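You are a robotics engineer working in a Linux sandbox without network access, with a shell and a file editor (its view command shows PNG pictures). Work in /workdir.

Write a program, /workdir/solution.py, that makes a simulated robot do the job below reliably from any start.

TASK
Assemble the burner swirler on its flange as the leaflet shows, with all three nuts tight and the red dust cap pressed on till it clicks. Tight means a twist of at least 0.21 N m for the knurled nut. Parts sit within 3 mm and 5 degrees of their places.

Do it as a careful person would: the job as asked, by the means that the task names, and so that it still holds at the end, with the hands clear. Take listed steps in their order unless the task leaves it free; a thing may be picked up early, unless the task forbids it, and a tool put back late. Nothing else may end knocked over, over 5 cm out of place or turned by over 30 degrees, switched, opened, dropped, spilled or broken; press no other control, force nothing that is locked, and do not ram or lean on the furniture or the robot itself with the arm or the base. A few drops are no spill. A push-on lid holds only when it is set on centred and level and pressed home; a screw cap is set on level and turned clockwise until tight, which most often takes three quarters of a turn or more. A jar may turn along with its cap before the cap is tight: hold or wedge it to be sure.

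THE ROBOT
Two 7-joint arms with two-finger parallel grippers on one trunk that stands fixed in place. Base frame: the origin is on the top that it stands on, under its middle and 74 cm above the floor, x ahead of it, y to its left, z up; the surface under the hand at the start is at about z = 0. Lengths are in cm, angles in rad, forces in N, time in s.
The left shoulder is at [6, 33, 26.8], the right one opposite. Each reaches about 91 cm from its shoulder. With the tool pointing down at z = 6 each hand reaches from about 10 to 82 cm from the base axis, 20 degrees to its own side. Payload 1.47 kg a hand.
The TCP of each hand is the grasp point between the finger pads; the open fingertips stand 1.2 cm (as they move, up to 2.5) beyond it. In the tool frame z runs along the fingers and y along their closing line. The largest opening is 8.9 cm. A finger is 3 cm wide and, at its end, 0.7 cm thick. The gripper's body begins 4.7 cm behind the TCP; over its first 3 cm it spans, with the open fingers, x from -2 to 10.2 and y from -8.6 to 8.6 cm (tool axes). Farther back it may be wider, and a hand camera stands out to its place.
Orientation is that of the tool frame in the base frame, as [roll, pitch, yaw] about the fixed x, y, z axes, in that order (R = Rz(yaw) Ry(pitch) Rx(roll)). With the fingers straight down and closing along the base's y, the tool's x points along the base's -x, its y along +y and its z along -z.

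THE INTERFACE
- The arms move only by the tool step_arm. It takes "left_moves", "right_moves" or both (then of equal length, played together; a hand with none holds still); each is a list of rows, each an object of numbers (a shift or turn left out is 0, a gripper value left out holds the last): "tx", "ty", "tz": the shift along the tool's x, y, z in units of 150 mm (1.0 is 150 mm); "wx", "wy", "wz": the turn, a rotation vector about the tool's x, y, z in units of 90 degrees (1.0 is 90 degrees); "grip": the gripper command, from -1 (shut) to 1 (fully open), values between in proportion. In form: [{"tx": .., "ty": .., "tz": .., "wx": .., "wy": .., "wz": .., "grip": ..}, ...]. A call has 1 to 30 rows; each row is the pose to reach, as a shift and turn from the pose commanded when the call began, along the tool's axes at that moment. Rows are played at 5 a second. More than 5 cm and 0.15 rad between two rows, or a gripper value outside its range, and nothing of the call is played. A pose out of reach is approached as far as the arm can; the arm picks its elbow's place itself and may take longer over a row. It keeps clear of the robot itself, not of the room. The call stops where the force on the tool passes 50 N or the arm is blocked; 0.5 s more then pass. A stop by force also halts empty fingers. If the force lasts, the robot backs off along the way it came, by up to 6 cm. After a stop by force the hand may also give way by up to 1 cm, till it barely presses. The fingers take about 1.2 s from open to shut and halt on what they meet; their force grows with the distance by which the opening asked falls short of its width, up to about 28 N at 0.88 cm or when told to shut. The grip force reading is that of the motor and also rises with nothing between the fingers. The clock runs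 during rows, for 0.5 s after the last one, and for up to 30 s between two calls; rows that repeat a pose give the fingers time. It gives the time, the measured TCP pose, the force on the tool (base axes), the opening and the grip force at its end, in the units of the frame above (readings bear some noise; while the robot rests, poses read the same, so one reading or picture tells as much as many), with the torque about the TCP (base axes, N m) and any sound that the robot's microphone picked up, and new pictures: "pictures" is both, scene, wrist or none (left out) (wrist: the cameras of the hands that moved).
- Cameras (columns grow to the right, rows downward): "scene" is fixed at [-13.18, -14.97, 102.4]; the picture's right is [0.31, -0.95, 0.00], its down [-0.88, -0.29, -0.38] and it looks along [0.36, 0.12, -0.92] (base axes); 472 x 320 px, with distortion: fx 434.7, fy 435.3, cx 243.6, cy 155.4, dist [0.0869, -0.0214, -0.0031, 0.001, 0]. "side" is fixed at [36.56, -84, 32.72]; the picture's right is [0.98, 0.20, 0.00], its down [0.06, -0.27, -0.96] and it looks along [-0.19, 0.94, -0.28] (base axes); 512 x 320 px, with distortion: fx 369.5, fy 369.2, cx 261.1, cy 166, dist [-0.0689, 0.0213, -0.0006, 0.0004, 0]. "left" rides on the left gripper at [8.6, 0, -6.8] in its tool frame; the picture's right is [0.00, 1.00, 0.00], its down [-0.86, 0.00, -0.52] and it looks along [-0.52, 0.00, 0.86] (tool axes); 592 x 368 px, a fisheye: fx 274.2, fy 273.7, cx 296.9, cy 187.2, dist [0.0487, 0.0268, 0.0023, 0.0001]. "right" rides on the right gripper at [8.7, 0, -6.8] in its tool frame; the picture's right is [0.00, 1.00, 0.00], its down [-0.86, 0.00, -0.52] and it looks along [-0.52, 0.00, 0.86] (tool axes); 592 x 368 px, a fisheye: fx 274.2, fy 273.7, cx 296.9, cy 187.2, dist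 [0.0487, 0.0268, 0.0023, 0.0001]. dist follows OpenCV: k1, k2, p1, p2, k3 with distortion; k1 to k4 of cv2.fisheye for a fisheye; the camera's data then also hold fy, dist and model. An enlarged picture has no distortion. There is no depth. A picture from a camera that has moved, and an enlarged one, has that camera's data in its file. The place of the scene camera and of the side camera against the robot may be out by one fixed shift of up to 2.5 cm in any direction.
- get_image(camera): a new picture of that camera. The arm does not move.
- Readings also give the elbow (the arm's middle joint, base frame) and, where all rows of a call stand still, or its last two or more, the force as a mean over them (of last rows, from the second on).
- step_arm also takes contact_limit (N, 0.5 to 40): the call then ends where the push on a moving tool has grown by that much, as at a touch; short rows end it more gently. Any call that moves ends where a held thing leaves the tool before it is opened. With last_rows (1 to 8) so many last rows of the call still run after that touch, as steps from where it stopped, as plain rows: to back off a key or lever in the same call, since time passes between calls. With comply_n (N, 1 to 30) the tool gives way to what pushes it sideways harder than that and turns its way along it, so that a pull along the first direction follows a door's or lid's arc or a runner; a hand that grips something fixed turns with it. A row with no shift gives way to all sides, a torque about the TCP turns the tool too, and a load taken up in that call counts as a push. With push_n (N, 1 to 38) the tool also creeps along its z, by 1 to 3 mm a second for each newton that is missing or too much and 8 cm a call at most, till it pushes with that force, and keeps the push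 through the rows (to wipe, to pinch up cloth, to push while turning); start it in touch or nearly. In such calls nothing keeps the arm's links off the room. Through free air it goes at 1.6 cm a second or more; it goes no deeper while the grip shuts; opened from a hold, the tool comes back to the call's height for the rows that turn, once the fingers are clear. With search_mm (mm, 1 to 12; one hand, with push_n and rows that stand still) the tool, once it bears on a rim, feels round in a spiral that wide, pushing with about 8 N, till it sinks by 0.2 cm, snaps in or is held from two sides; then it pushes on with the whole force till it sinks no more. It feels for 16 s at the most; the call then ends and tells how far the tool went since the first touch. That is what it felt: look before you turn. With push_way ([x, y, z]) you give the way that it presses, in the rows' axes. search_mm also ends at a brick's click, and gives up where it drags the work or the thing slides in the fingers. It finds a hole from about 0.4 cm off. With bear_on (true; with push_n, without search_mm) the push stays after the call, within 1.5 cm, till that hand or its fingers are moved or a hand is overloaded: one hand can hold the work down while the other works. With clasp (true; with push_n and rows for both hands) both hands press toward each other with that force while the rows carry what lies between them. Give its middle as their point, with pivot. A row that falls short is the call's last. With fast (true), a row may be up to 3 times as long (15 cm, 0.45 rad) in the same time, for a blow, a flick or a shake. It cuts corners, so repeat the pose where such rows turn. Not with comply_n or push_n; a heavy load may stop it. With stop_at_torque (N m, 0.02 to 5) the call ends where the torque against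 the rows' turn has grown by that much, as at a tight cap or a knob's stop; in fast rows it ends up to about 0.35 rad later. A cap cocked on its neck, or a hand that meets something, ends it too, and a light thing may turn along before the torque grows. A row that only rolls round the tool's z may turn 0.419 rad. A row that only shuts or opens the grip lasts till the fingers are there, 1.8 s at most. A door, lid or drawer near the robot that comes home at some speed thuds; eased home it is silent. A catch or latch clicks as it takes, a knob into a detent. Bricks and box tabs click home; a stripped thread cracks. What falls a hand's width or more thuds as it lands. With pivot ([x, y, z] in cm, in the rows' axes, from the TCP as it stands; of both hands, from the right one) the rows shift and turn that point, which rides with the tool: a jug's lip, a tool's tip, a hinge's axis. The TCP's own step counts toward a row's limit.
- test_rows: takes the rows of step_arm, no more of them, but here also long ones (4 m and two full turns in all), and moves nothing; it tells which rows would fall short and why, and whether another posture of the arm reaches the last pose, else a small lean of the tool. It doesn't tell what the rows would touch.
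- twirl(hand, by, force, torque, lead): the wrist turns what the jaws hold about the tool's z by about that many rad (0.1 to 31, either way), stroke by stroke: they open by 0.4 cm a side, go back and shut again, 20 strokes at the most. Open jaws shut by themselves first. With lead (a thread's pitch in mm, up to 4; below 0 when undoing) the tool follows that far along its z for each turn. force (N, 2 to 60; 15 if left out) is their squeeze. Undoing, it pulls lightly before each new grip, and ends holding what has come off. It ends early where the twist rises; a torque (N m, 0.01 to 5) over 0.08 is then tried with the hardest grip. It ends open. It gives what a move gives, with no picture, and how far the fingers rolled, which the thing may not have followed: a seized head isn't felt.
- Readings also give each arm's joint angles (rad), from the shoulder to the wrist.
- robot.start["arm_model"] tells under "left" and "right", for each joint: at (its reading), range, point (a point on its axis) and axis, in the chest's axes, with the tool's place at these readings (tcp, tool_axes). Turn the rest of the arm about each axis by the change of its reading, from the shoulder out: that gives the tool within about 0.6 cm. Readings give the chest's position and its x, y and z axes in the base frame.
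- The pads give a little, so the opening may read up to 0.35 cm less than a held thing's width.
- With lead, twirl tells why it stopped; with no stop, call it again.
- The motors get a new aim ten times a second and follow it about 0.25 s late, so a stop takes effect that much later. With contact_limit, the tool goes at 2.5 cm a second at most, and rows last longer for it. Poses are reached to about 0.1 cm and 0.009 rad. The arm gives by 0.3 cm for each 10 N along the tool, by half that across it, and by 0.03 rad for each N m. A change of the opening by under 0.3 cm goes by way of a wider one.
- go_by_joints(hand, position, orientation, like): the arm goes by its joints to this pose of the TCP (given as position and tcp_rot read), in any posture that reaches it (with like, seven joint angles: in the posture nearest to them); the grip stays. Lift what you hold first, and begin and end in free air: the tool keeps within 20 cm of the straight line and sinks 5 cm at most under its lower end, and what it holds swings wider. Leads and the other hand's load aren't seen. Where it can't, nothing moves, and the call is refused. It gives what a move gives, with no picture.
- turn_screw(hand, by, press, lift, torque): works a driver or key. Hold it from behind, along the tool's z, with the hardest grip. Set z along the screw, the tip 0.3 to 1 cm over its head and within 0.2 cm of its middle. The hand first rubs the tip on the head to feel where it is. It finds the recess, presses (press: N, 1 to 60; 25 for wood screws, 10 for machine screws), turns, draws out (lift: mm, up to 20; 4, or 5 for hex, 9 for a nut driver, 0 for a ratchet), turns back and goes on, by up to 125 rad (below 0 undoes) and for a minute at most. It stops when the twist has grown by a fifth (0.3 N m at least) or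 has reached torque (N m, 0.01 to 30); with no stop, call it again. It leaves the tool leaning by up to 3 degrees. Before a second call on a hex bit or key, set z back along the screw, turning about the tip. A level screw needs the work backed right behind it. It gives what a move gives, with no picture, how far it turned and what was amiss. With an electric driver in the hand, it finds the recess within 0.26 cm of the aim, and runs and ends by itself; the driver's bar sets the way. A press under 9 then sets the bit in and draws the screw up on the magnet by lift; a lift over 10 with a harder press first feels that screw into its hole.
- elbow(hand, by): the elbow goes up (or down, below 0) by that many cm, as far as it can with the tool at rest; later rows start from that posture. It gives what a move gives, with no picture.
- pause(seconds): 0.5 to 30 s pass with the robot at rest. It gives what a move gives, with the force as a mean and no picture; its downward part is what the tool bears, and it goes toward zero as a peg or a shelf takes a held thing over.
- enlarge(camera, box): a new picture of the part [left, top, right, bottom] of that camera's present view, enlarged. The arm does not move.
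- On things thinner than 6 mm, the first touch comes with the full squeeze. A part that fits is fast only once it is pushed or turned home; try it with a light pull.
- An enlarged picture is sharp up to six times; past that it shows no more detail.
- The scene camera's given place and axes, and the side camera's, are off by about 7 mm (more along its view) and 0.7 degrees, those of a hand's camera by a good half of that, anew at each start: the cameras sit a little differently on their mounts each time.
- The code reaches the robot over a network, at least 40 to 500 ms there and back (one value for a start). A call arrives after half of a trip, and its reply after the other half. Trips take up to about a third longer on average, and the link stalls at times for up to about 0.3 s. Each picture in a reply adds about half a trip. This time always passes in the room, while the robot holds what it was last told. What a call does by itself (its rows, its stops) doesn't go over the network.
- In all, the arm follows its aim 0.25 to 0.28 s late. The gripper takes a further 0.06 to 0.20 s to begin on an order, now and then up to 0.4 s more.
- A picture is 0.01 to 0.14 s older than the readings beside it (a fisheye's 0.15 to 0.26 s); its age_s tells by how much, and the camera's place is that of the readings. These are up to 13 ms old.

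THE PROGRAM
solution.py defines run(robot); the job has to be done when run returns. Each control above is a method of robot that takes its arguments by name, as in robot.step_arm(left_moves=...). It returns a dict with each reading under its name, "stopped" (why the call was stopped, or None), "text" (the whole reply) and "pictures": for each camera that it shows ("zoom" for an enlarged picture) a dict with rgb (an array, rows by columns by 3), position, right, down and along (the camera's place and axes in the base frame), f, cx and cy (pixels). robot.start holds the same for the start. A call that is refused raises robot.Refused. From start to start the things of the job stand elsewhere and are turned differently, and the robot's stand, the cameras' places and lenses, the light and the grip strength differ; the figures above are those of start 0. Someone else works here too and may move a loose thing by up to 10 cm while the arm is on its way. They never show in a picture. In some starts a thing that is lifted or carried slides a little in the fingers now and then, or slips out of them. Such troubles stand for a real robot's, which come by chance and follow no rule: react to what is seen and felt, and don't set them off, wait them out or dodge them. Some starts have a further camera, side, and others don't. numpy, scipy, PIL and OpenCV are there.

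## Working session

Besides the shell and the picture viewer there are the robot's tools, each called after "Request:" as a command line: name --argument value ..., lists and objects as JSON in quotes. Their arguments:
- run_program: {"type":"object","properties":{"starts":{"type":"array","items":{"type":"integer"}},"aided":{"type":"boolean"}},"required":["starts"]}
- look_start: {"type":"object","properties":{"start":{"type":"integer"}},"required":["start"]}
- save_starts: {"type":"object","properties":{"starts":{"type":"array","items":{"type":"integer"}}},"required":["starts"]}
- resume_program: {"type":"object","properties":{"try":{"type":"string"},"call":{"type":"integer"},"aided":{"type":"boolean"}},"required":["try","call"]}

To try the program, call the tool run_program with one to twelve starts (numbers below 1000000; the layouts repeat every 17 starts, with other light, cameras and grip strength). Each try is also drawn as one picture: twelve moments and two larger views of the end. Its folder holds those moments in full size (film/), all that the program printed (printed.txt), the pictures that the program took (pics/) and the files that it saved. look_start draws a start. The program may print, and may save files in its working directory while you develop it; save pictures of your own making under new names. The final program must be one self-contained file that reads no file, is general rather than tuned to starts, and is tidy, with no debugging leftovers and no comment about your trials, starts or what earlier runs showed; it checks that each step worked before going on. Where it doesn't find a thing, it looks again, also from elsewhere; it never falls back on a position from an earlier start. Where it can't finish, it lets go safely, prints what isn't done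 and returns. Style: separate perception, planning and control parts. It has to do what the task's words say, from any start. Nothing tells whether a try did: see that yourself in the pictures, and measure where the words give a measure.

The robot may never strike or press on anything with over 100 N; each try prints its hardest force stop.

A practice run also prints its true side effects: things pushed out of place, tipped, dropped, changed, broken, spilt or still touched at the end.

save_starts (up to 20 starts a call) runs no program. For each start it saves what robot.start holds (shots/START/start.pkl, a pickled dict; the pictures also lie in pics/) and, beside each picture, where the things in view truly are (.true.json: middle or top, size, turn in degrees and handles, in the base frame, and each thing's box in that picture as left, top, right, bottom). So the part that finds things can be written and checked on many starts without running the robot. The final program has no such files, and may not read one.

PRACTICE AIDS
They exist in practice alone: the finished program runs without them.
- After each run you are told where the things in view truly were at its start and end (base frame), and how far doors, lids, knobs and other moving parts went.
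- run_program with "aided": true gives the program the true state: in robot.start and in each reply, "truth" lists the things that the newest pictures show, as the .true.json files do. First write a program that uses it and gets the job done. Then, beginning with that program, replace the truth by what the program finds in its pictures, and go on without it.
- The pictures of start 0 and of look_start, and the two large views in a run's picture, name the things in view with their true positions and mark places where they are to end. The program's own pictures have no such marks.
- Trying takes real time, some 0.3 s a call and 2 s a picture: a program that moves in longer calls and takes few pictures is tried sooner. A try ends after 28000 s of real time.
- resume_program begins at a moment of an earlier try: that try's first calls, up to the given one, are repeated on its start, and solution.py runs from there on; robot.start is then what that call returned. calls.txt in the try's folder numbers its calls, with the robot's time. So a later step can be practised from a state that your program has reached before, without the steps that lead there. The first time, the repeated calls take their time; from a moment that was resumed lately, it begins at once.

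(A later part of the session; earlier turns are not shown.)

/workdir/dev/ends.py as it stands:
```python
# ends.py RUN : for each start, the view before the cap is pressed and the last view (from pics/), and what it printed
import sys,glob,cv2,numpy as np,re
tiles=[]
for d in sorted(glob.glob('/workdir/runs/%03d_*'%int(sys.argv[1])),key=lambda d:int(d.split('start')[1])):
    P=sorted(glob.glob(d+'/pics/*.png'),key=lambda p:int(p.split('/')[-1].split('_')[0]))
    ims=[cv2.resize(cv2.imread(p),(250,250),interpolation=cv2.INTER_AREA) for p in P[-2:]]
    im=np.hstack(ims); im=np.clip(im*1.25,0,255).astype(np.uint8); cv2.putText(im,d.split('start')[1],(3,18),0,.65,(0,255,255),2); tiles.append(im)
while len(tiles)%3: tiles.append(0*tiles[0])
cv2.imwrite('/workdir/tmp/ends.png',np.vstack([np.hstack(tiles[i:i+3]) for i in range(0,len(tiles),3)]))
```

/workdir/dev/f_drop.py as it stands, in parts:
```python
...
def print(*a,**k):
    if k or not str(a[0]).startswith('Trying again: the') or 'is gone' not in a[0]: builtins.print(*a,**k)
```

Request:
run_program --starts '[108,109,110,111,112,113,114,115,116,117,118,119]'

```text
start 108: the program ran to its end; ended at 1671 s after 974 calls; force stops 0; side effects: none; picture: runs/037_start108/film.png
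truly, at the start (base frame, cm): burner flange middle [36.8, 17.0, 3.5], turned -136.0 degrees; swirl vane middle [55.1, 40.4, 3.2], turned -53.0 degrees; swirl vane middle [52.3, 38.2, 3.2], turned -53.0 degrees; swirl vane middle [49.4, 36.0, 3.2], turned -53.0 degrees; swirl vane middle [46.5, 33.8, 3.2], turned -53.0 degrees; swirl vane middle [43.7, 31.6, 3.2], turned -53.0 degrees; swirl vane middle [50.4, 43.6, 3.2], turned -53.0 degrees; swirl vane middle [47.5, 41.4, 3.2], turned -53.0 degrees; swirl vane middle [44.7, 39.2, 3.2], turned -53.0 degrees; swirl vane middle [41.8, 37.0, 3.2], turned -53.0 degrees; hub cone middle [71.2, 30.3, 1.6], turned -66.0 degrees; fuel nozzle middle [54.0, 53.7, 1.6], turned -18.0 degrees; outlet cover middle [23.0, -3.3, 2.0], turned 132.0 degrees; copper seal ring middle [57.4, 31.1, 0.5], turned 57.0 degrees; knurled nut middle [-7.3, -4.0, 0.8], turned -77.0 degrees; knurled nut middle [17.0, -26.2, 0.8], turned 110.0 degrees
truly, at the end (base frame, cm): burner flange middle [36.8, 17.0, 3.5], turned -136.0 degrees; swirl vane middle [31.8, 18.4, 3.0], turned -155.0 degrees; swirl vane middle [37.3, 22.2, 3.0], turned -55.0 degrees; swirl vane middle [32.1, 14.9, 3.0], turned -116.0 degrees; swirl vane middle [42.0, 17.4, 3.0], turned -135.0 degrees; swirl vane middle [41.1, 14.0, 3.0], turned -175.0 degrees; swirl vane middle [33.8, 21.3, 3.0], turned -15.0 degrees; swirl vane middle [38.1, 12.0, 3.0], turned 145.0 degrees; swirl vane middle [34.6, 12.3, 3.0], turned -76.0 degrees; swirl vane middle [40.5, 20.7, 3.0], turned -95.0 degrees; hub cone middle [36.8, 17.0, 2.6], turned -81.0 degrees; fuel nozzle middle [36.8, 16.9, 4.6], turned -100.0 degrees; outlet cover middle [35.8, 16.6, 6.9], turned 104.0 degrees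; copper seal ring middle [36.9, 16.9, 5.9], turned 40.0 degrees; knurled nut middle [29.0, 15.1, 6.4], turned -93.0 degrees; knurled nut middle [39.1, 24.7, 6.4], turned -131.0 degrees

start 109: the program ran to its end; ended at 1709 s after 1094 calls; force stops 0; side effects: none; picture: runs/037_start109/film.png
truly, at the start (base frame, cm): burner flange middle [24.9, 17.0, 3.5], turned -94.0 degrees; swirl vane middle [22.5, 45.7, 3.2], turned 0.0 degrees; swirl vane middle [22.5, 42.1, 3.2], turned 0.0 degrees; swirl vane middle [22.5, 38.5, 3.2], turned 0.0 degrees; swirl vane middle [22.5, 34.9, 3.2], turned 0.0 degrees; swirl vane middle [22.5, 31.3, 3.2], turned 0.0 degrees; swirl vane middle [17.1, 43.9, 3.2], turned 0.0 degrees; swirl vane middle [17.1, 40.3, 3.2], turned 0.0 degrees; swirl vane middle [17.1, 36.7, 3.2], turned 0.0 degrees; swirl vane middle [17.1, 33.1, 3.2], turned 0.0 degrees; hub cone middle [27.0, 55.0, 1.6], turned 29.0 degrees; fuel nozzle middle [29.3, 63.6, 1.6], turned 154.0 degrees; outlet cover middle [22.4, -9.5, 2.0], turned 171.0 degrees; copper seal ring middle [19.4, 53.2, 0.5], turned 22.0 degrees; knurled nut middle [14.9, -26.9, 0.8], turned 1.0 degrees; knurled nut middle [9.4, -19.7, 0.8], turned -82.0 degrees
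truly, at the end (base frame, cm): burner flange middle [24.8, 17.1, 3.5], turned -95.0 degrees; swirl vane middle [20.1, 14.8, 3.0], turned -114.0 degrees; swirl vane middle [22.7, 12.4, 3.0], turned -74.0 degrees; swirl vane middle [26.2, 12.1, 3.0], turned -33.0 degrees; swirl vane middle [29.9, 17.7, 3.0], turned 47.0 degrees; swirl vane middle [29.2, 14.2, 3.0], turned 7.0 degrees; swirl vane middle [28.4, 20.8, 3.0], turned -94.0 degrees; swirl vane middle [25.1, 22.3, 3.0], turned -54.0 degrees; swirl vane middle [19.7, 18.3, 3.0], turned 27.0 degrees; swirl vane middle [21.7, 21.3, 3.0], turned -14.0 degrees; hub cone middle [24.8, 17.1, 2.6], turned 41.0 degrees; fuel nozzle middle [24.8, 17.2, 4.6], turned 75.0 degrees; outlet cover middle [24.2, 16.1, 6.9], turned 145.0 degrees; copper seal ring middle [24.8, 17.0, 5.9], turned 10.0 degrees; knurled nut middle [32.8, 16.4, 6.4], turned 48.0 degrees; knurled nut middle [20.2, 10.5, 6.4], turned -159.0 degrees
Trying again: the nut is gone from the fingers or its place.

start 110: the program ran to its end; ended at 1309 s after 899 calls; force stops 0; side effects: none; picture: runs/037_start110/film.png
truly, at the start (base frame, cm): burner flange middle [38.4, 13.5, 3.5], turned -45.0 degrees; swirl vane middle [58.0, 32.4, 3.2], turned -75.0 degrees; swirl vane middle [54.5, 31.5, 3.2], turned -75.0 degrees; swirl vane middle [51.1, 30.6, 3.2], turned -75.0 degrees; swirl vane middle [47.6, 29.7, 3.2], turned -75.0 degrees; swirl vane middle [44.1, 28.7, 3.2], turned -75.0 degrees; swirl vane middle [54.9, 37.2, 3.2], turned -75.0 degrees; swirl vane middle [51.4, 36.3, 3.2], turned -75.0 degrees; swirl vane middle [47.9, 35.3, 3.2], turned -75.0 degrees; swirl vane middle [44.5, 34.4, 3.2], turned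 -75.0 degrees; hub cone middle [53.7, 60.8, 1.6], turned -127.0 degrees; fuel nozzle middle [33.0, 26.9, 1.6], turned -11.0 degrees; outlet cover middle [23.1, -3.1, 2.0], turned -158.0 degrees; copper seal ring middle [38.6, 49.9, 0.5], turned 149.0 degrees; knurled nut middle [-1.2, 14.7, 0.8], turned -53.0 degrees; knurled nut middle [14.0, 24.7, 0.8], turned 139.0 degrees
truly, at the end (base frame, cm): burner flange middle [38.4, 13.5, 3.5], turned -46.0 degrees; swirl vane middle [34.7, 17.1, 3.0], turned -5.0 degrees; swirl vane middle [37.1, 8.5, 3.0], turned -63.0 degrees; swirl vane middle [33.2, 13.9, 3.0], turned -144.0 degrees; swirl vane middle [41.4, 17.7, 3.0], turned -84.0 degrees; swirl vane middle [43.1, 11.3, 3.0], turned -163.0 degrees; swirl vane middle [34.2, 10.5, 3.0], turned 75.0 degrees; swirl vane middle [40.6, 8.8, 3.0], turned -25.0 degrees; swirl vane middle [37.9, 18.7, 3.0], turned -43.0 degrees; swirl vane middle [43.4, 14.9, 3.0], turned -124.0 degrees; hub cone middle [38.4, 13.5, 2.6], turned -97.0 degrees; fuel nozzle middle [38.4, 13.6, 4.6], turned -4.0 degrees; outlet cover middle [38.7, 12.4, 6.9], turned -165.0 degrees; copper seal ring middle [38.4, 13.4, 5.9], turned 44.0 degrees; knurled nut middle [40.4, 5.7, 6.4], turned -129.0 degrees; knurled nut middle [44.1, 19.1, 6.4], turned 118.0 degrees

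start 111: the program ran to its end; ended at 1480 s after 879 calls; force stops 0; side effects: none; picture: runs/037_start111/film.png
truly, at the start (base frame, cm): burner flange middle [30.4, 20.7, 3.5], turned -88.0 degrees; swirl vane middle [38.1, 50.1, 3.2], turned -6.0 degrees; swirl vane middle [37.7, 46.5, 3.2], turned -6.0 degrees; swirl vane middle [37.3, 42.9, 3.2], turned -6.0 degrees; swirl vane middle [36.9, 39.4, 3.2], turned -6.0 degrees; swirl vane middle [36.5, 35.8, 3.2], turned -6.0 degrees; swirl vane middle [32.6, 48.9, 3.2], turned -6.0 degrees; swirl vane middle [32.2, 45.3, 3.2], turned -6.0 degrees; swirl vane middle [31.8, 41.8, 3.2], turned -6.0 degrees; swirl vane middle [31.4, 38.2, 3.2], turned -6.0 degrees; hub cone middle [13.6, 65.7, 1.6], turned -25.0 degrees; fuel nozzle middle [35.6, 59.0, 1.6], turned -65.0 degrees; outlet cover middle [20.5, -1.7, 2.0], turned -160.0 degrees; copper seal ring middle [22.4, 70.1, 0.5], turned -86.0 degrees; knurled nut middle [21.8, -30.2, 0.8], turned 21.0 degrees; knurled nut middle [41.7, 2.3, 0.8], turned 53.0 degrees
truly, at the end (base frame, cm): burner flange middle [30.3, 20.7, 3.5], turned -88.0 degrees; swirl vane middle [35.0, 18.4, 3.0], turned 13.0 degrees; swirl vane middle [30.1, 25.9, 3.0], turned 133.0 degrees; swirl vane middle [26.8, 24.5, 3.0], turned 172.0 degrees; swirl vane middle [25.9, 17.9, 3.0], turned -107.0 degrees; swirl vane middle [25.2, 21.3, 3.0], turned -148.0 degrees; swirl vane middle [32.4, 15.9, 3.0], turned 152.0 degrees; swirl vane middle [35.4, 21.9, 3.0], turned -127.0 degrees; swirl vane middle [33.4, 24.9, 3.0], turned -87.0 degrees; hub cone middle [30.3, 20.7, 2.6], turned -155.0 degrees; fuel nozzle middle [30.3, 20.7, 4.6], turned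 -116.0 degrees; outlet cover middle [29.8, 19.7, 6.9], turned 152.0 degrees; copper seal ring middle [30.3, 20.7, 5.9], turned 148.0 degrees; knurled nut middle [26.1, 27.5, 6.4], turned -38.0 degrees; knurled nut middle [38.3, 21.0, 6.4], turned 54.0 degrees; knurled nut middle [26.6, 13.7, 6.4], turned 107.0 degrees

start 112: the program ran to its end; ended at 1837 s after 1034 calls; force stops 0; side effects: none; picture: runs/037_start112/film.png
truly, at the start (base frame, cm): burner flange middle [37.1, 15.8, 3.5], turned 49.0 degrees; swirl vane middle [63.5, 29.5, 3.2], turned -60.0 degrees; swirl vane middle [60.4, 27.7, 3.2], turned -60.0 degrees; swirl vane middle [57.3, 25.9, 3.2], turned -60.0 degrees; swirl vane middle [54.1, 24.1, 3.2], turned -60.0 degrees; swirl vane middle [51.0, 22.3, 3.2], turned -60.0 degrees; swirl vane middle [59.2, 33.3, 3.2], turned -60.0 degrees; swirl vane middle [56.1, 31.5, 3.2], turned -60.0 degrees; swirl vane middle [53.0, 29.7, 3.2], turned -60.0 degrees; swirl vane middle [49.9, 27.9, 3.2], turned -60.0 degrees; hub cone middle [37.0, 41.7, 1.6], turned 51.0 degrees; fuel nozzle middle [68.4, 36.9, 1.6], turned 112.0 degrees; outlet cover middle [20.7, 2.0, 2.0], turned -134.0 degrees; copper seal ring middle [61.9, 48.6, 0.5], turned -126.0 degrees; knurled nut middle [7.6, -15.4, 0.8], turned -36.0 degrees; knurled nut middle [15.3, -14.0, 0.8], turned 84.0 degrees
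truly, at the end (base frame, cm): burner flange middle [37.1, 15.7, 3.5], turned 48.0 degrees; swirl vane middle [42.2, 14.8, 3.0], turned 28.0 degrees; swirl vane middle [40.4, 11.7, 3.0], turned -12.0 degrees; swirl vane middle [37.1, 10.5, 3.0], turned -50.0 degrees; swirl vane middle [32.6, 18.4, 3.0], turned -171.0 degrees; swirl vane middle [41.6, 18.3, 3.0], turned -112.0 degrees; swirl vane middle [31.9, 14.9, 3.0], turned -131.0 degrees; swirl vane middle [35.3, 20.7, 3.0], turned -29.0 degrees; swirl vane middle [33.7, 11.8, 3.0], turned -91.0 degrees; swirl vane middle [38.9, 20.6, 3.0], turned 108.0 degrees; hub cone middle [37.1, 15.8, 2.6], turned 77.0 degrees; fuel nozzle middle [37.1, 15.8, 4.6], turned 37.0 degrees; outlet cover middle [38.1, 16.2, 6.9], turned -72.0 degrees; copper seal ring middle [37.1, 15.8, 5.9], turned -147.0 degrees; knurled nut middle [31.1, 21.0, 6.4], turned 15.0 degrees; knurled nut middle [35.5, 7.9, 6.4], turned 117.0 degrees
Trying again: the vane does not sit in its place.
Trying again: the nozzle is gone from the fingers or its place.

start 113: the program ran to its end; ended at 1737 s after 962 calls; force stops 0; side effects: none; picture: runs/037_start113/film.png
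truly, at the start (base frame, cm): burner flange middle [34.2, 16.8, 3.5], turned -135.0 degrees; swirl vane middle [59.8, 38.3, 3.2], turned -64.0 degrees; swirl vane middle [56.6, 36.8, 3.2], turned -64.0 degrees; swirl vane middle [53.4, 35.2, 3.2], turned -64.0 degrees; swirl vane middle [50.1, 33.6, 3.2], turned -64.0 degrees; swirl vane middle [46.9, 32.1, 3.2], turned -64.0 degrees; swirl vane middle [55.9, 42.4, 3.2], turned -64.0 degrees; swirl vane middle [52.6, 40.8, 3.2], turned -64.0 degrees; swirl vane middle [49.4, 39.3, 3.2], turned -64.0 degrees; swirl vane middle [46.2, 37.7, 3.2], turned -64.0 degrees; hub cone middle [45.0, 48.1, 1.6], turned -128.0 degrees; fuel nozzle middle [28.3, 33.5, 1.6], turned 157.0 degrees; outlet cover middle [21.1, -1.6, 2.0], turned -149.0 degrees; copper seal ring middle [67.1, 61.6, 0.5], turned -145.0 degrees; knurled nut middle [10.7, -12.2, 0.8], turned 102.0 degrees; knurled nut middle [-3.7, -15.9, 0.8], turned 166.0 degrees
truly, at the end (base frame, cm): burner flange middle [34.1, 16.7, 3.5], turned -135.0 degrees; swirl vane middle [29.5, 14.5, 3.0], turned -115.0 degrees; swirl vane middle [29.1, 18.0, 3.0], turned -155.0 degrees; swirl vane middle [34.5, 21.9, 3.0], turned -55.0 degrees; swirl vane middle [32.0, 12.0, 3.0], turned -76.0 degrees; swirl vane middle [38.4, 13.8, 3.0], turned 5.0 degrees; swirl vane middle [31.1, 21.0, 3.0], turned -13.0 degrees; swirl vane middle [37.8, 20.4, 3.0], turned -95.0 degrees; swirl vane middle [35.6, 11.7, 3.0], turned -35.0 degrees; swirl vane middle [39.3, 17.2, 3.0], turned -134.0 degrees; hub cone middle [34.1, 16.7, 2.6], turned 173.0 degrees; fuel nozzle middle [34.1, 16.7, 4.6], turned -151.0 degrees; outlet cover middle [35.0, 15.9, 6.9], turned -135.0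 degrees; copper seal ring middle [34.1, 16.7, 5.9], turned -114.0 degrees; knurled nut middle [36.3, 24.5, 6.4], turned 178.0 degrees; knurled nut middle [26.4, 14.7, 6.4], turned -110.0 degrees

start 114: the program ran to its end; ended at 1396 s after 894 calls; force stops 0; side effects: none; picture: runs/037_start114/film.png
truly, at the start (base frame, cm): burner flange middle [24.3, 10.1, 3.5], turned 20.0 degrees; swirl vane middle [21.8, 44.5, 3.2], turned 12.0 degrees; swirl vane middle [22.6, 41.0, 3.2], turned 12.0 degrees; swirl vane middle [23.4, 37.5, 3.2], turned 12.0 degrees; swirl vane middle [24.1, 34.0, 3.2], turned 12.0 degrees; swirl vane middle [24.9, 30.5, 3.2], turned 12.0 degrees; swirl vane middle [16.9, 41.6, 3.2], turned 12.0 degrees; swirl vane middle [17.7, 38.1, 3.2], turned 12.0 degrees; swirl vane middle [18.5, 34.6, 3.2], turned 12.0 degrees; swirl vane middle [19.2, 31.1, 3.2], turned 12.0 degrees; hub cone middle [26.4, 61.6, 1.6], turned -175.0 degrees; fuel nozzle middle [34.0, 26.1, 1.6], turned 117.0 degrees; outlet cover middle [38.9, -31.5, 2.0], turned -148.0 degrees; copper seal ring middle [34.7, 55.0, 0.5], turned 33.0 degrees; knurled nut middle [20.5, -34.4, 0.8], turned -147.0 degrees; knurled nut middle [28.3, -11.5, 0.8], turned 28.0 degrees
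truly, at the end (base frame, cm): burner flange middle [24.4, 10.0, 3.5], turned 20.0 degrees; swirl vane middle [25.4, 5.0, 3.0], turned -39.0 degrees; swirl vane middle [28.4, 6.8, 3.0], turned 1.0 degrees; swirl vane middle [29.6, 10.1, 3.0], turned 41.0 degrees; swirl vane middle [21.9, 5.5, 3.0], turned -77.0 degrees; swirl vane middle [19.5, 8.2, 3.0], turned 61.0 degrees; swirl vane middle [28.3, 13.5, 3.0], turned -98.0 degrees; swirl vane middle [21.6, 14.5, 3.0], turned -19.0 degrees; swirl vane middle [19.4, 11.7, 3.0], turned 20.0 degrees; swirl vane middle [25.2, 15.2, 3.0], turned -59.0 degrees; hub cone middle [24.3, 10.1, 2.6], turned 56.0 degrees; fuel nozzle middle [24.3, 10.1, 4.6], turned 100.0 degrees; outlet cover middle [24.0, 11.0, 6.9], turned 20.0 degrees; copper seal ring middle [24.3, 10.0, 5.9], turned -6.0 degrees; knurled nut middle [21.6, 17.5, 6.4], turned 122.0 degrees; knurled nut middle [19.2, 3.9, 6.4], turned -14.0 degrees

start 115: the program ran to its end; ended at 1437 s after 903 calls; force stops 0; side effects: none; picture: runs/037_start115/film.png
truly, at the start (base frame, cm): burner flange middle [35.2, 16.1, 3.5], turned -133.0 degrees; swirl vane middle [50.6, 40.4, 3.2], turned -50.0 degrees; swirl vane middle [47.8, 38.1, 3.2], turned -50.0 degrees; swirl vane middle [45.1, 35.8, 3.2], turned -50.0 degrees; swirl vane middle [42.3, 33.5, 3.2], turned -50.0 degrees; swirl vane middle [39.6, 31.1, 3.2], turned -50.0 degrees; swirl vane middle [45.7, 43.4, 3.2], turned -50.0 degrees; swirl vane middle [42.9, 41.1, 3.2], turned -50.0 degrees; swirl vane middle [40.2, 38.8, 3.2], turned -50.0 degrees; swirl vane middle [37.4, 36.4, 3.2], turned -50.0 degrees; hub cone middle [63.2, 23.8, 1.6], turned -4.0 degrees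; fuel nozzle middle [50.5, 53.7, 1.6], turned 90.0 degrees; outlet cover middle [21.8, -1.2, 2.0], turned 44.0 degrees; copper seal ring middle [74.1, 27.5, 0.5], turned -81.0 degrees; knurled nut middle [9.8, -12.1, 0.8], turned 21.0 degrees; knurled nut middle [13.3, -15.9, 0.8], turned 116.0 degrees
truly, at the end (base frame, cm): burner flange middle [35.2, 16.1, 3.5], turned -133.0 degrees; swirl vane middle [30.1, 17.1, 3.0], turned -152.0 degrees; swirl vane middle [39.6, 13.4, 3.0], turned -171.0 degrees; swirl vane middle [36.8, 11.2, 3.0], turned -32.0 degrees; swirl vane middle [30.6, 13.6, 3.0], turned -113.0 degrees; swirl vane middle [35.3, 21.3, 3.0], turned -52.0 degrees; swirl vane middle [40.3, 16.8, 3.0], turned -132.0 degrees; swirl vane middle [33.3, 11.2, 3.0], turned -71.0 degrees; swirl vane middle [38.7, 20.0, 3.0], turned 88.0 degrees; swirl vane middle [32.0, 20.2, 3.0], turned 169.0 degrees; hub cone middle [35.2, 16.0, 2.6], turned -40.0 degrees; fuel nozzle middle [35.2, 16.0, 4.6], turned 10.0 degrees; outlet cover middle [35.4, 17.1, 6.9], turned -13.0 degrees; copper seal ring middle [35.1, 16.1, 5.9], turned -28.0 degrees; knurled nut middle [27.6, 13.7, 6.4], turned 85.0 degrees; knurled nut middle [37.0, 23.9, 6.4], turned -165.0 degrees

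start 116: the program ran to its end; ended at 1504 s after 936 calls; force stops 0; side effects: none; picture: runs/037_start116/film.png
truly, at the start (base frame, cm): burner flange middle [25.9, 21.5, 3.5], turned -85.0 degrees; swirl vane middle [25.3, 50.2, 3.2], turned 4.0 degrees; swirl vane middle [25.5, 46.6, 3.2], turned 4.0 degrees; swirl vane middle [25.8, 43.0, 3.2], turned 4.0 degrees; swirl vane middle [26.0, 39.4, 3.2], turned 4.0 degrees; swirl vane middle [26.2, 35.8, 3.2], turned 4.0 degrees; swirl vane middle [20.0, 48.1, 3.2], turned 4.0 degrees; swirl vane middle [20.2, 44.5, 3.2], turned 4.0 degrees; swirl vane middle [20.5, 40.9, 3.2], turned 4.0 degrees; swirl vane middle [20.7, 37.3, 3.2], turned 4.0 degrees; hub cone middle [36.9, 56.6, 1.6], turned 51.0 degrees; fuel nozzle middle [35.9, 36.9, 1.6], turned 145.0 degrees; outlet cover middle [16.5, -0.4, 2.0], turned 163.0 degrees; copper seal ring middle [6.5, 46.3, 0.5], turned 63.0 degrees; knurled nut middle [39.2, -6.9, 0.8], turned -52.0 degrees; knurled nut middle [48.3, -12.1, 0.8], turned 68.0 degrees
truly, at the end (base frame, cm): burner flange middle [26.0, 21.5, 3.5], turned -85.0 degrees; swirl vane middle [25.5, 26.7, 3.0], turned -45.0 degrees; swirl vane middle [22.3, 25.1, 3.0], turned -5.0 degrees; swirl vane middle [20.8, 21.9, 3.0], turned 36.0 degrees; swirl vane middle [21.8, 18.5, 3.0], turned -106.0 degrees; swirl vane middle [24.7, 16.4, 3.0], turned -64.0 degrees; swirl vane middle [28.3, 16.8, 3.0], turned -25.0 degrees; swirl vane middle [30.7, 19.3, 3.0], turned 15.0 degrees; swirl vane middle [31.0, 22.9, 3.0], turned 55.0 degrees; swirl vane middle [28.9, 25.8, 3.0], turned -85.0 degrees; hub cone middle [26.0, 21.5, 2.6], turned -30.0 degrees; fuel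 nozzle middle [26.1, 21.5, 4.6], turned 113.0 degrees; outlet cover middle [25.6, 20.5, 6.9], turned 155.0 degrees; copper seal ring middle [26.1, 21.5, 5.9], turned -82.0 degrees; knurled nut middle [34.0, 22.1, 6.4], turned -48.0 degrees; knurled nut middle [21.5, 28.1, 6.4], turned 170.0 degrees

start 117: the program ran to its end; ended at 1814 s after 958 calls; force stops 0; side effects: none; picture: runs/037_start117/film.png
truly, at the start (base frame, cm): burner flange middle [35.2, 16.2, 3.5], turned -74.0 degrees; swirl vane middle [40.3, 47.0, 3.2], turned -16.0 degrees; swirl vane middle [39.3, 43.5, 3.2], turned -16.0 degrees; swirl vane middle [38.4, 40.1, 3.2], turned -16.0 degrees; swirl vane middle [37.4, 36.6, 3.2], turned -16.0 degrees; swirl vane middle [36.4, 33.1, 3.2], turned -16.0 degrees; swirl vane middle [34.6, 46.7, 3.2], turned -16.0 degrees; swirl vane middle [33.6, 43.3, 3.2], turned -16.0 degrees; swirl vane middle [32.7, 39.8, 3.2], turned -16.0 degrees; swirl vane middle [31.7, 36.3, 3.2], turned -16.0 degrees; hub cone middle [23.2, 52.8, 1.6], turned 40.0 degrees; fuel nozzle middle [40.4, 59.6, 1.6], turned 179.0 degrees; outlet cover middle [19.1, -7.4, 2.0], turned 97.0 degrees; copper seal ring middle [32.1, 59.2, 0.5], turned -84.0 degrees; knurled nut middle [16.6, 11.7, 0.8], turned -52.0 degrees; knurled nut middle [47.1, -20.3, 0.8], turned 122.0 degrees
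truly, at the end (base frame, cm): burner flange middle [35.2, 16.3, 3.5], turned -75.0 degrees; swirl vane middle [40.3, 15.1, 3.0], turned 27.0 degrees; swirl vane middle [30.9, 19.2, 3.0], turned 6.0 degrees; swirl vane middle [31.6, 12.5, 3.0], turned -94.0 degrees; swirl vane middle [30.0, 15.7, 3.0], turned -134.0 degrees; swirl vane middle [34.9, 11.1, 3.0], turned -54.0 degrees; swirl vane middle [33.8, 21.3, 3.0], turned -34.0 degrees; swirl vane middle [38.3, 12.1, 3.0], turned -13.0 degrees; swirl vane middle [39.9, 18.6, 3.0], turned -113.0 degrees; swirl vane middle [37.3, 21.1, 3.0], turned -74.0 degrees; hub cone middle [35.3, 16.3, 2.6], turned 15.0 degrees; fuel nozzle middle [35.3, 16.3, 4.6], turned 107.0 degrees; outlet cover middle [35.0, 15.3, 6.9], turned 165.0 degrees; copper seal ring middle [35.3, 16.4, 5.9], turned 163.0 degrees; knurled nut middle [29.5, 21.9, 6.4], turned -55.0 degrees; knurled nut middle [42.9, 18.4, 6.4], turned -152.0 degrees

start 118: the program ran to its end; ended at 1598 s after 960 calls; force stops 0; side effects: none; picture: runs/037_start118/film.png
truly, at the start (base frame, cm): burner flange middle [25.3, 10.5, 3.5], turned -129.0 degrees; swirl vane middle [48.2, 30.5, 3.2], turned -45.0 degrees; swirl vane middle [45.7, 28.0, 3.2], turned -45.0 degrees; swirl vane middle [43.1, 25.5, 3.2], turned -45.0 degrees; swirl vane middle [40.6, 22.9, 3.2], turned -45.0 degrees; swirl vane middle [38.0, 20.4, 3.2], turned -45.0 degrees; swirl vane middle [43.1, 33.1, 3.2], turned -45.0 degrees; swirl vane middle [40.6, 30.5, 3.2], turned -45.0 degrees; swirl vane middle [38.0, 28.0, 3.2], turned -45.0 degrees; swirl vane middle [35.5, 25.5, 3.2], turned -45.0 degrees; hub cone middle [44.6, 13.4, 1.6],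 turned -75.0 degrees; fuel nozzle middle [23.0, 29.6, 1.6], turned -157.0 degrees; outlet cover middle [14.4, -15.3, 2.0], turned -23.0 degrees; copper seal ring middle [51.4, 51.8, 0.5], turned -130.0 degrees; knurled nut middle [-8.3, 3.1, 0.8], turned -93.0 degrees; knurled nut middle [-5.3, -14.9, 0.8], turned 5.0 degrees
truly, at the end (base frame, cm): burner flange middle [25.3, 10.5, 3.5], turned -129.0 degrees; swirl vane middle [30.4, 11.6, 3.0], turned -128.0 degrees; swirl vane middle [30.0, 8.1, 3.0], turned 12.0 degrees; swirl vane middle [27.3, 5.7, 3.0], turned -28.0 degrees; swirl vane middle [20.9, 7.8, 3.0], turned -107.0 degrees; swirl vane middle [25.1, 15.7, 3.0], turned 133.0 degrees; swirl vane middle [23.7, 5.6, 3.0], turned -68.0 degrees; swirl vane middle [28.5, 14.6, 3.0], turned -88.0 degrees; swirl vane middle [21.9, 14.4, 3.0], turned -8.0 degrees; swirl vane middle [20.2, 11.2, 3.0], turned -147.0 degrees; hub cone middle [25.4, 10.5, 2.6], turned -107.0 degrees; fuel nozzle middle [25.4, 10.5, 4.6], turned -165.0 degrees; outlet cover middle [25.5, 11.6, 6.9], turned -8.0 degrees; copper seal ring middle [25.3, 10.5, 5.9], turned 108.0 degrees; knurled nut middle [26.6, 18.4, 6.4], turned -95.0 degrees; knurled nut middle [31.6, 5.5, 6.4], turned 103.0 degrees
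Trying again: the nut is not where it was.

start 119: the program ran to its end; ended at 1688 s after 1073 calls; force stops 0; side effects: none; picture: runs/037_start119/film.png
truly, at the start (base frame, cm): burner flange middle [18.9, 6.2, 3.5], turned 82.0 degrees; swirl vane middle [22.5, 35.7, 3.2], turned 0.0 degrees; swirl vane middle [22.5, 32.1, 3.2], turned 0.0 degrees; swirl vane middle [22.5, 28.5, 3.2], turned 0.0 degrees; swirl vane middle [22.5, 24.9, 3.2], turned 0.0 degrees; swirl vane middle [22.5, 21.3, 3.2], turned 0.0 degrees; swirl vane middle [17.1, 33.9, 3.2], turned 0.0 degrees; swirl vane middle [17.1, 30.3, 3.2], turned 0.0 degrees; swirl vane middle [17.1, 26.7, 3.2], turned 0.0 degrees; swirl vane middle [17.1, 23.1, 3.2], turned 0.0 degrees; hub cone middle [30.0, 27.7, 1.6], turned -17.0 degrees; fuel nozzle middle [15.9, 49.0, 1.6], turned -150.0 degrees; outlet cover middle [23.0, -16.9, 2.0], turned -88.0 degrees; copper seal ring middle [1.7, 23.7, 0.5], turned -18.0 degrees; knurled nut middle [1.6, -18.8, 0.8], turned 71.0 degrees; knurled nut middle [15.0, -31.4, 0.8], turned 96.0 degrees
truly, at the end (base frame, cm): burner flange middle [18.9, 6.2, 3.5], turned 82.0 degrees; swirl vane middle [21.8, 1.9, 3.0], turned -17.0 degrees; swirl vane middle [18.3, 1.1, 3.0], turned -58.0 degrees; swirl vane middle [15.2, 2.7, 3.0], turned 82.0 degrees; swirl vane middle [13.8, 6.0, 3.0], turned 43.0 degrees; swirl vane middle [14.8, 9.3, 3.0], turned 3.0 degrees; swirl vane middle [17.8, 11.3, 3.0], turned -37.0 degrees; swirl vane middle [21.3, 10.9, 3.0], turned 103.0 degrees; swirl vane middle [23.7, 8.3, 3.0], turned 62.0 degrees; swirl vane middle [23.9, 4.7, 3.0], turned 23.0 degrees; hub cone middle [19.0, 6.2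, 2.6], turned -69.0 degrees; fuel nozzle middle [19.0, 6.2, 4.6], turned 113.0 degrees; outlet cover middle [19.7, 7.1, 6.9], turned -37.0 degrees; copper seal ring middle [19.0, 6.3, 5.9], turned 154.0 degrees; knurled nut middle [22.0, -1.2, 6.4], turned 93.0 degrees; knurled nut middle [11.0, 7.3, 6.4], turned 157.0 degrees
Trying again: the nut is gone from the fingers or its place.
```

```bash
cd /workdir && python3 dev/ends.py 037; ls runs | grep 037; for d in runs/037_start*; do echo "== $d"; cat $d/printed.txt | tail -5; done
```

```text
037_start108
037_start109
037_start110
037_start111
037_start112
037_start113
037_start114
037_start115
037_start116
037_start117
037_start118
037_start119
== runs/037_start108
== runs/037_start109
Trying again: the nut is gone from the fingers or its place.
== runs/037_start110
== runs/037_start111
== runs/037_start112
Trying again: the vane does not sit in its place.
Trying again: the nozzle is gone from the fingers or its place.
== runs/037_start113
== runs/037_start114
== runs/037_start115
== runs/037_start116
== runs/037_start117
== runs/037_start118
Trying again: the nut is not where it was.
== runs/037_start119
Trying again: the nut is gone from the fingers or its place.
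```

View /workdir/tmp/ends.png

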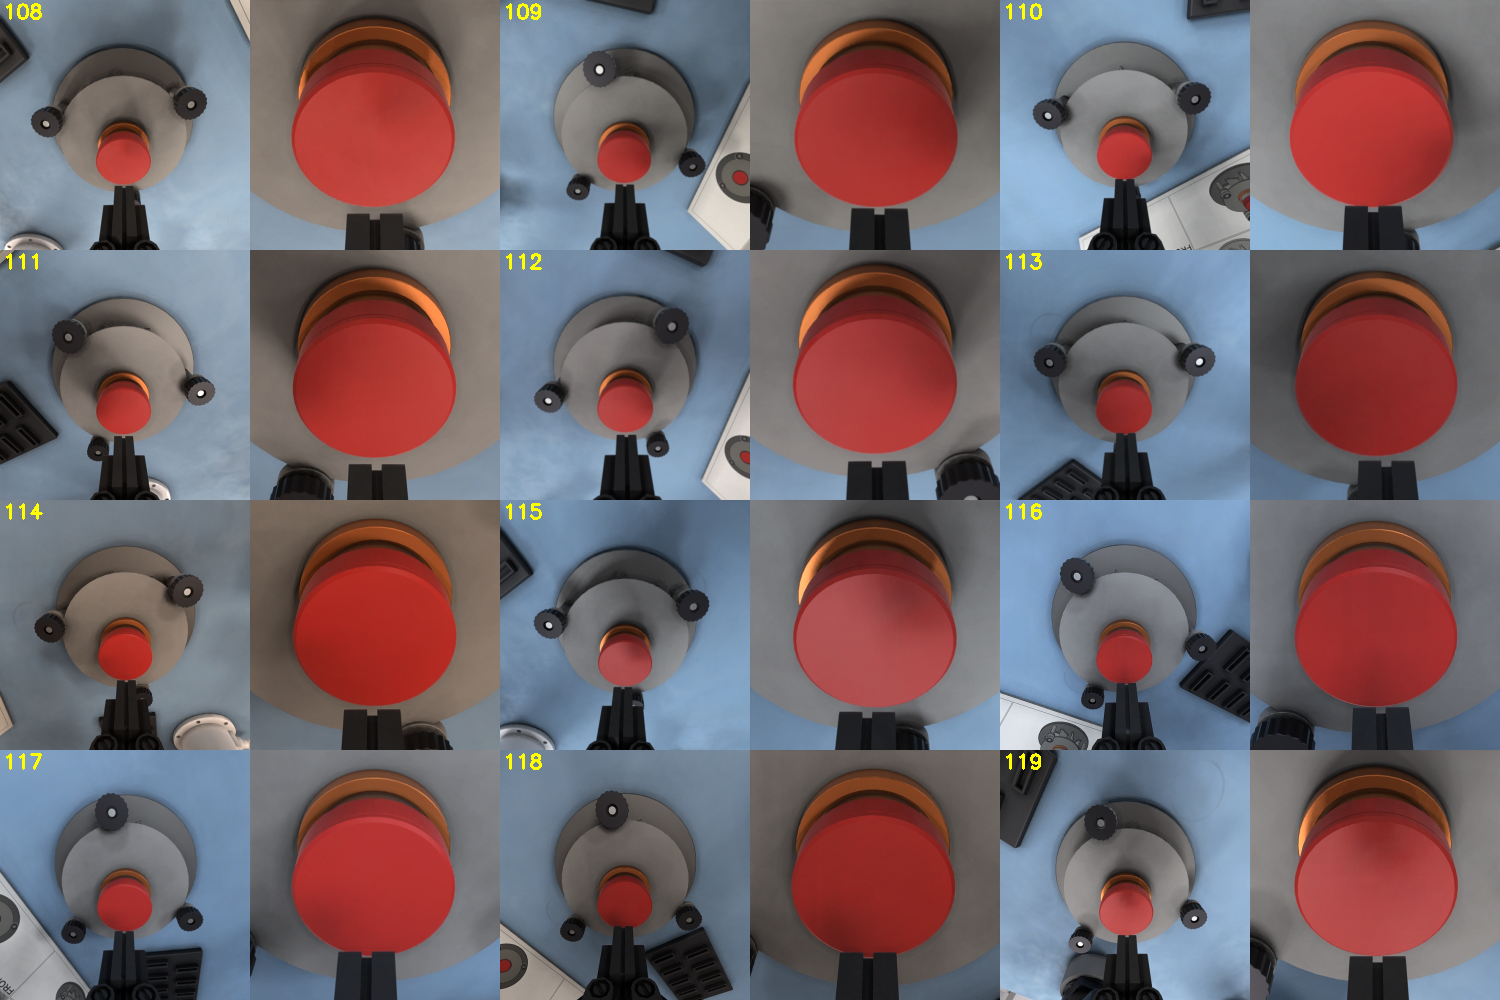

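```bash
cd /workdir && cat dev/ends.py; ls runs/037_start111; ls runs/037_start111/film; ls runs/037_start111/pics | tail -5
```

```text
# ends.py RUN : for each start, the view before the cap is pressed and the last view (from pics/), and what it printed
import sys,glob,cv2,numpy as np,re
tiles=[]
for d in sorted(glob.glob('/workdir/runs/%03d_*'%int(sys.argv[1])),key=lambda d:int(d.split('start')[1])):
    P=sorted(glob.glob(d+'/pics/*.png'),key=lambda p:int(p.split('/')[-1].split('_')[0]))
    ims=[cv2.resize(cv2.imread(p),(250,250),interpolation=cv2.INTER_AREA) for p in P[-2:]]
    im=np.hstack(ims); im=np.clip(im*1.25,0,255).astype(np.uint8); cv2.putText(im,d.split('start')[1],(3,18),0,.65,(0,255,255),2); tiles.append(im)
while len(tiles)%3: tiles.append(0*tiles[0])
cv2.imwrite('/workdir/tmp/ends.png',np.vstack([np.hstack(tiles[i:i+3]) for i in range(0,len(tiles),3)]))
calls.txt
film
film.png
pics
printed.txt
solution.py
00_0s.png
01_41s.png
02_101s.png
03_161s.png
04_234s.png
05_329s.png
06_524s.png
07_723s.png
08_890s.png
09_1041s.png
10_1280s.png
11_1480s.png
924_zoom.png
928_zoom.json
928_zoom.png
936_zoom.json
936_zoom.png
```

```bash
cd /workdir && cat > tmp/endviews.py <<'E'
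import glob,cv2,numpy as np
for s in range(108,120):
    d='runs/037_start%d'%s
    f=sorted(glob.glob(d+'/film/*.png'))
    print(s,[x.split('/')[-1] for x in f][-2:],cv2.imread(f[-1]).shape,cv2.imread(d+'/film.png').shape)
E
python3 tmp/endviews.py; grep -n "twirl\|click" runs/037_start111/calls.txt | tail -30; head -5 runs/037_start111/calls.txt
```

```text
108 ['10_1486s.png', '11_1671s.png'] (400, 640, 3) (1000, 1280, 3)
109 ['10_1462s.png', '11_1709s.png'] (400, 640, 3) (1000, 1280, 3)
110 ['10_1124s.png', '11_1309s.png'] (400, 640, 3) (1000, 1280, 3)
111 ['10_1280s.png', '11_1480s.png'] (400, 640, 3) (1000, 1280, 3)
112 ['10_1537s.png', '11_1837s.png'] (400, 640, 3) (1000, 1280, 3)
113 ['10_1538s.png', '11_1737s.png'] (400, 640, 3) (1000, 1280, 3)
114 ['10_1224s.png', '11_1396s.png'] (400, 640, 3) (1000, 1280, 3)
115 ['10_1260s.png', '11_1437s.png'] (400, 640, 3) (1000, 1280, 3)
116 ['10_1347s.png', '11_1504s.png'] (400, 640, 3) (1000, 1280, 3)
117 ['10_1534s.png', '11_1814s.png'] (400, 640, 3) (1000, 1280, 3)
118 ['10_1349s.png', '11_1598s.png'] (400, 640, 3) (1000, 1280, 3)
119 ['10_1427s.png', '11_1688s.png'] (400, 640, 3) (1000, 1280, 3)
1 1.1 s step_arm
2 2.2 s step_arm
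3 3.4 s step_arm
4 5.3 s step_arm
5 6.6 s go_by_joints
```

View /workdir/runs/037_start111/film.png

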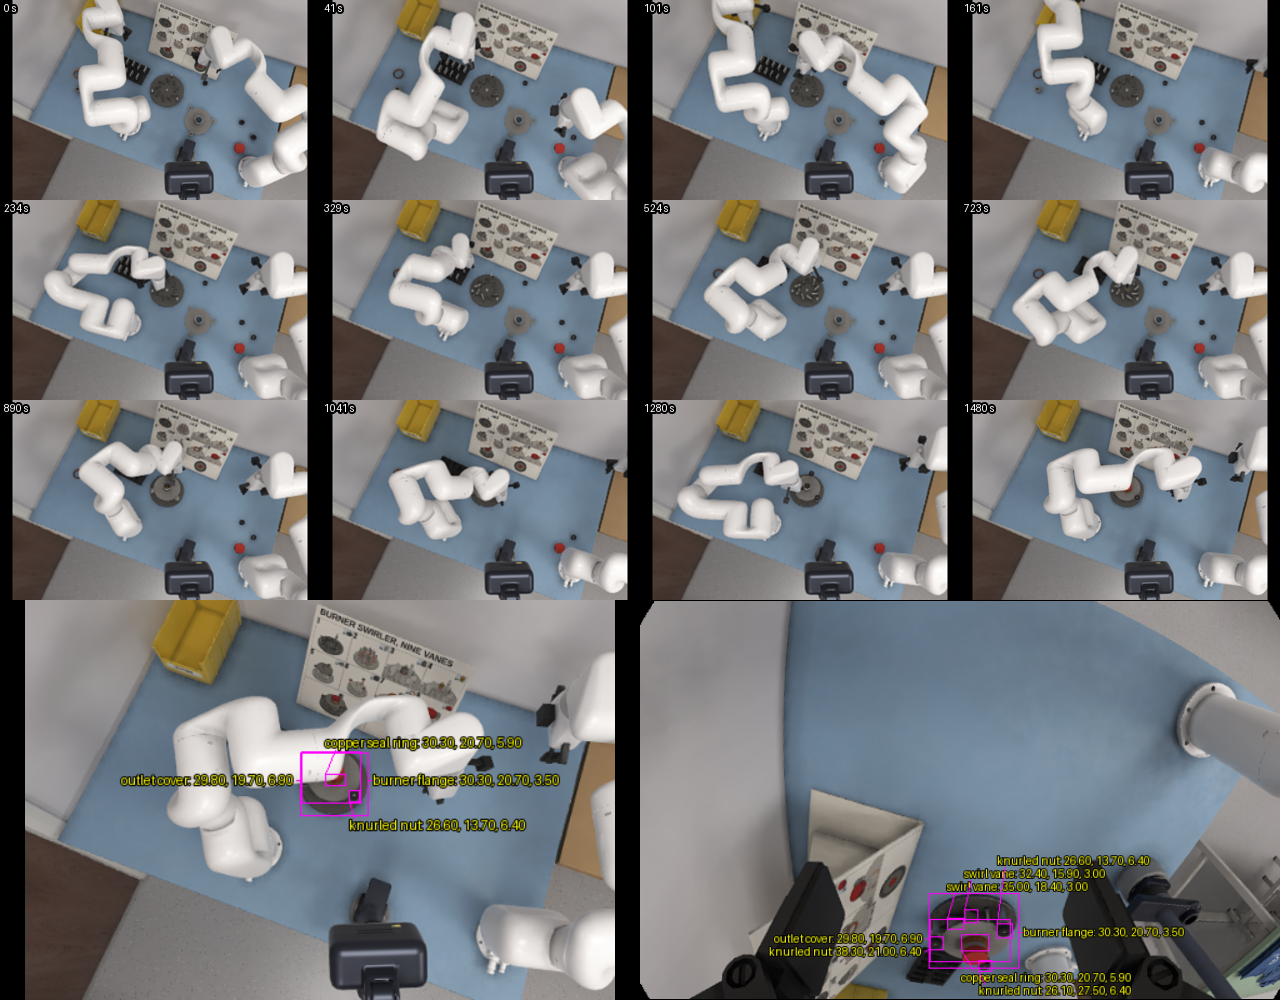

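```bash
cd /workdir && cat > tmp/chk111.py <<'E'
import glob,cv2,numpy as np
d='runs/037_start111'
P=sorted(glob.glob(d+'/pics/*.png'),key=lambda p:int(p.split('/')[-1].split('_')[0]))
print(len(P)); print([p.split('/')[-1] for p in P])
E
python3 tmp/chk111.py; awk '$2>640 && $2<860' runs/037_start111/calls.txt | grep -v step_arm | head -60
python3 - <<'E'
import cv2,numpy as np
T=[]
for s in (108,110,113,114,115):
    im=cv2.imread('/workdir/runs/037_start%d/film.png'%s)[600:]
    cv2.putText(im,str(s),(3,20),0,.7,(0,255,255),2); T.append(im)
cv2.imwrite('/workdir/tmp/ends5.png',np.vstack(T))
E
```

```text
151
['000_scene.png', '000_left.png', '000_right.png', '000_side.png', '008_right.png', '012_right.png', '016_right.png', '019_right.png', '023_left.png', '027_left.png', '030_left.png', '034_left.png', '040_zoom.png', '044_zoom.png', '047_zoom.png', '051_zoom.png', '055_zoom.png', '059_zoom.png', '062_zoom.png', '067_zoom.png', '071_zoom.png', '075_zoom.png', '078_zoom.png', '083_zoom.png', '086_zoom.png', '090_zoom.png', '095_left.png', '100_right.png', '105_left.png', '109_left.png', '114_right.png', '119_zoom.png', '123_zoom.png', '126_zoom.png', '129_zoom.png', '134_zoom.png', '137_zoom.png', '145_zoom.png', '149_zoom.png', '155_zoom.png', '160_zoom.png', '163_zoom.png', '171_zoom.png', '174_zoom.png', '183_zoom.png', '187_zoom.png', '191_zoom.png', '198_zoom.png', '202_zoom.png', '208_zoom.png', '212_zoom.png', '216_zoom.png', '223_zoom.png', '227_zoom.png', '233_zoom.png', '237_zoom.png', '241_zoom.png', '248_zoom.png', '251_zoom.png', '258_zoom.png', '262_zoom.png', '265_zoom.png', '273_zoom.png', '276_zoom.png', '285_zoom.png', '289_zoom.png', '292_zoom.png', '300_zoom.png', '303_zoom.png', '312_zoom.png', '316_zoom.png', '319_zoom.png', '326_zoom.png', '330_zoom.png',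 '340_zoom.png', '345_zoom.png', '348_zoom.png', '355_zoom.png', '358_zoom.png', '367_zoom.png', '371_zoom.png', '374_zoom.png', '377_zoom.png', '380_zoom.png', '385_zoom.png', '388_zoom.png', '392_zoom.png', '397_zoom.png', '400_zoom.png', '409_zoom.png', '413_zoom.png', '416_zoom.png', '419_zoom.png', '422_zoom.png', '427_zoom.png', '430_zoom.png', '434_zoom.png', '439_zoom.png', '442_zoom.png', '448_zoom.png', '453_zoom.png', '456_zoom.png', '459_zoom.png', '462_zoom.png', '466_zoom.png', '469_zoom.png', '473_zoom.png', '479_zoom.png', '482_zoom.png', '488_zoom.png', '492_zoom.png', '495_zoom.png', '499_zoom.png', '505_zoom.png', '508_zoom.png', '516_zoom.png', '520_zoom.png', '523_zoom.png', '623_zoom.png', '628_zoom.png', '631_zoom.png', '635_zoom.png', '640_zoom.png', '643_zoom.png', '652_zoom.png', '656_zoom.png', '659_zoom.png', '743_zoom.png', '748_zoom.png', '751_zoom.png', '755_zoom.png', '762_zoom.png', '765_zoom.png', '775_zoom.png', '779_zoom.png', '782_zoom.png', '865_zoom.png', '869_zoom.png', '872_zoom.png', '876_zoom.png', '881_zoom.png', '884_zoom.png', '893_zoom.png', '898_zoom.png', '901_zoom.png', '906_zoom.png', '913_zoom.png', '916_zoom.png', '924_zoom.png', '928_zoom.png', '936_zoom.png']
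356 644.1 s pause
357 644.4 s enlarge
359 647.0 s pause
361 651.1 s pause
364 655.5 s pause
365 655.8 s enlarge
366 661.6 s go_by_joints
368 664.7 s pause
369 664.9 s enlarge
370 667.7 s go_by_joints
371 669.0 s pause
372 669.3 s enlarge
373 672.2 s go_by_joints
374 673.5 s pause
375 673.7 s enlarge
376 676.6 s go_by_joints
377 677.9 s pause
378 678.1 s enlarge
380 684.5 s go_by_joints
381 685.8 s pause
382 686.0 s enlarge
384 689.9 s pause
385 690.2 s enlarge
388 695.9 s pause
389 696.1 s enlarge
392 700.9 s go_by_joints
393 702.1 s pause
394 702.4 s enlarge
396 707.7 s pause
397 708.0 s enlarge
399 712.4 s pause
402 716.4 s pause
403 716.6 s enlarge
404 722.9 s go_by_joints
406 725.8 s pause
407 726.1 s enlarge
408 728.9 s go_by_joints
409 730.2 s pause
410 730.4 s enlarge
411 733.4 s go_by_joints
412 734.6 s pause
413 734.9 s enlarge
414 737.8 s go_by_joints
415 739.1 s pause
416 739.3 s enlarge
418 745.5 s go_by_joints
419 746.8 s pause
420 747.0 s enlarge
422 751.0 s pause
423 751.3 s enlarge
426 757.9 s pause
427 758.1 s enlarge
430 763.6 s go_by_joints
431 764.8 s pause
432 765.1 s enlarge
434 769.6 s pause
435 769.8 s enlarge
437 776.0 s pause
440 779.8 s pause
441 780.1 s enlarge
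```

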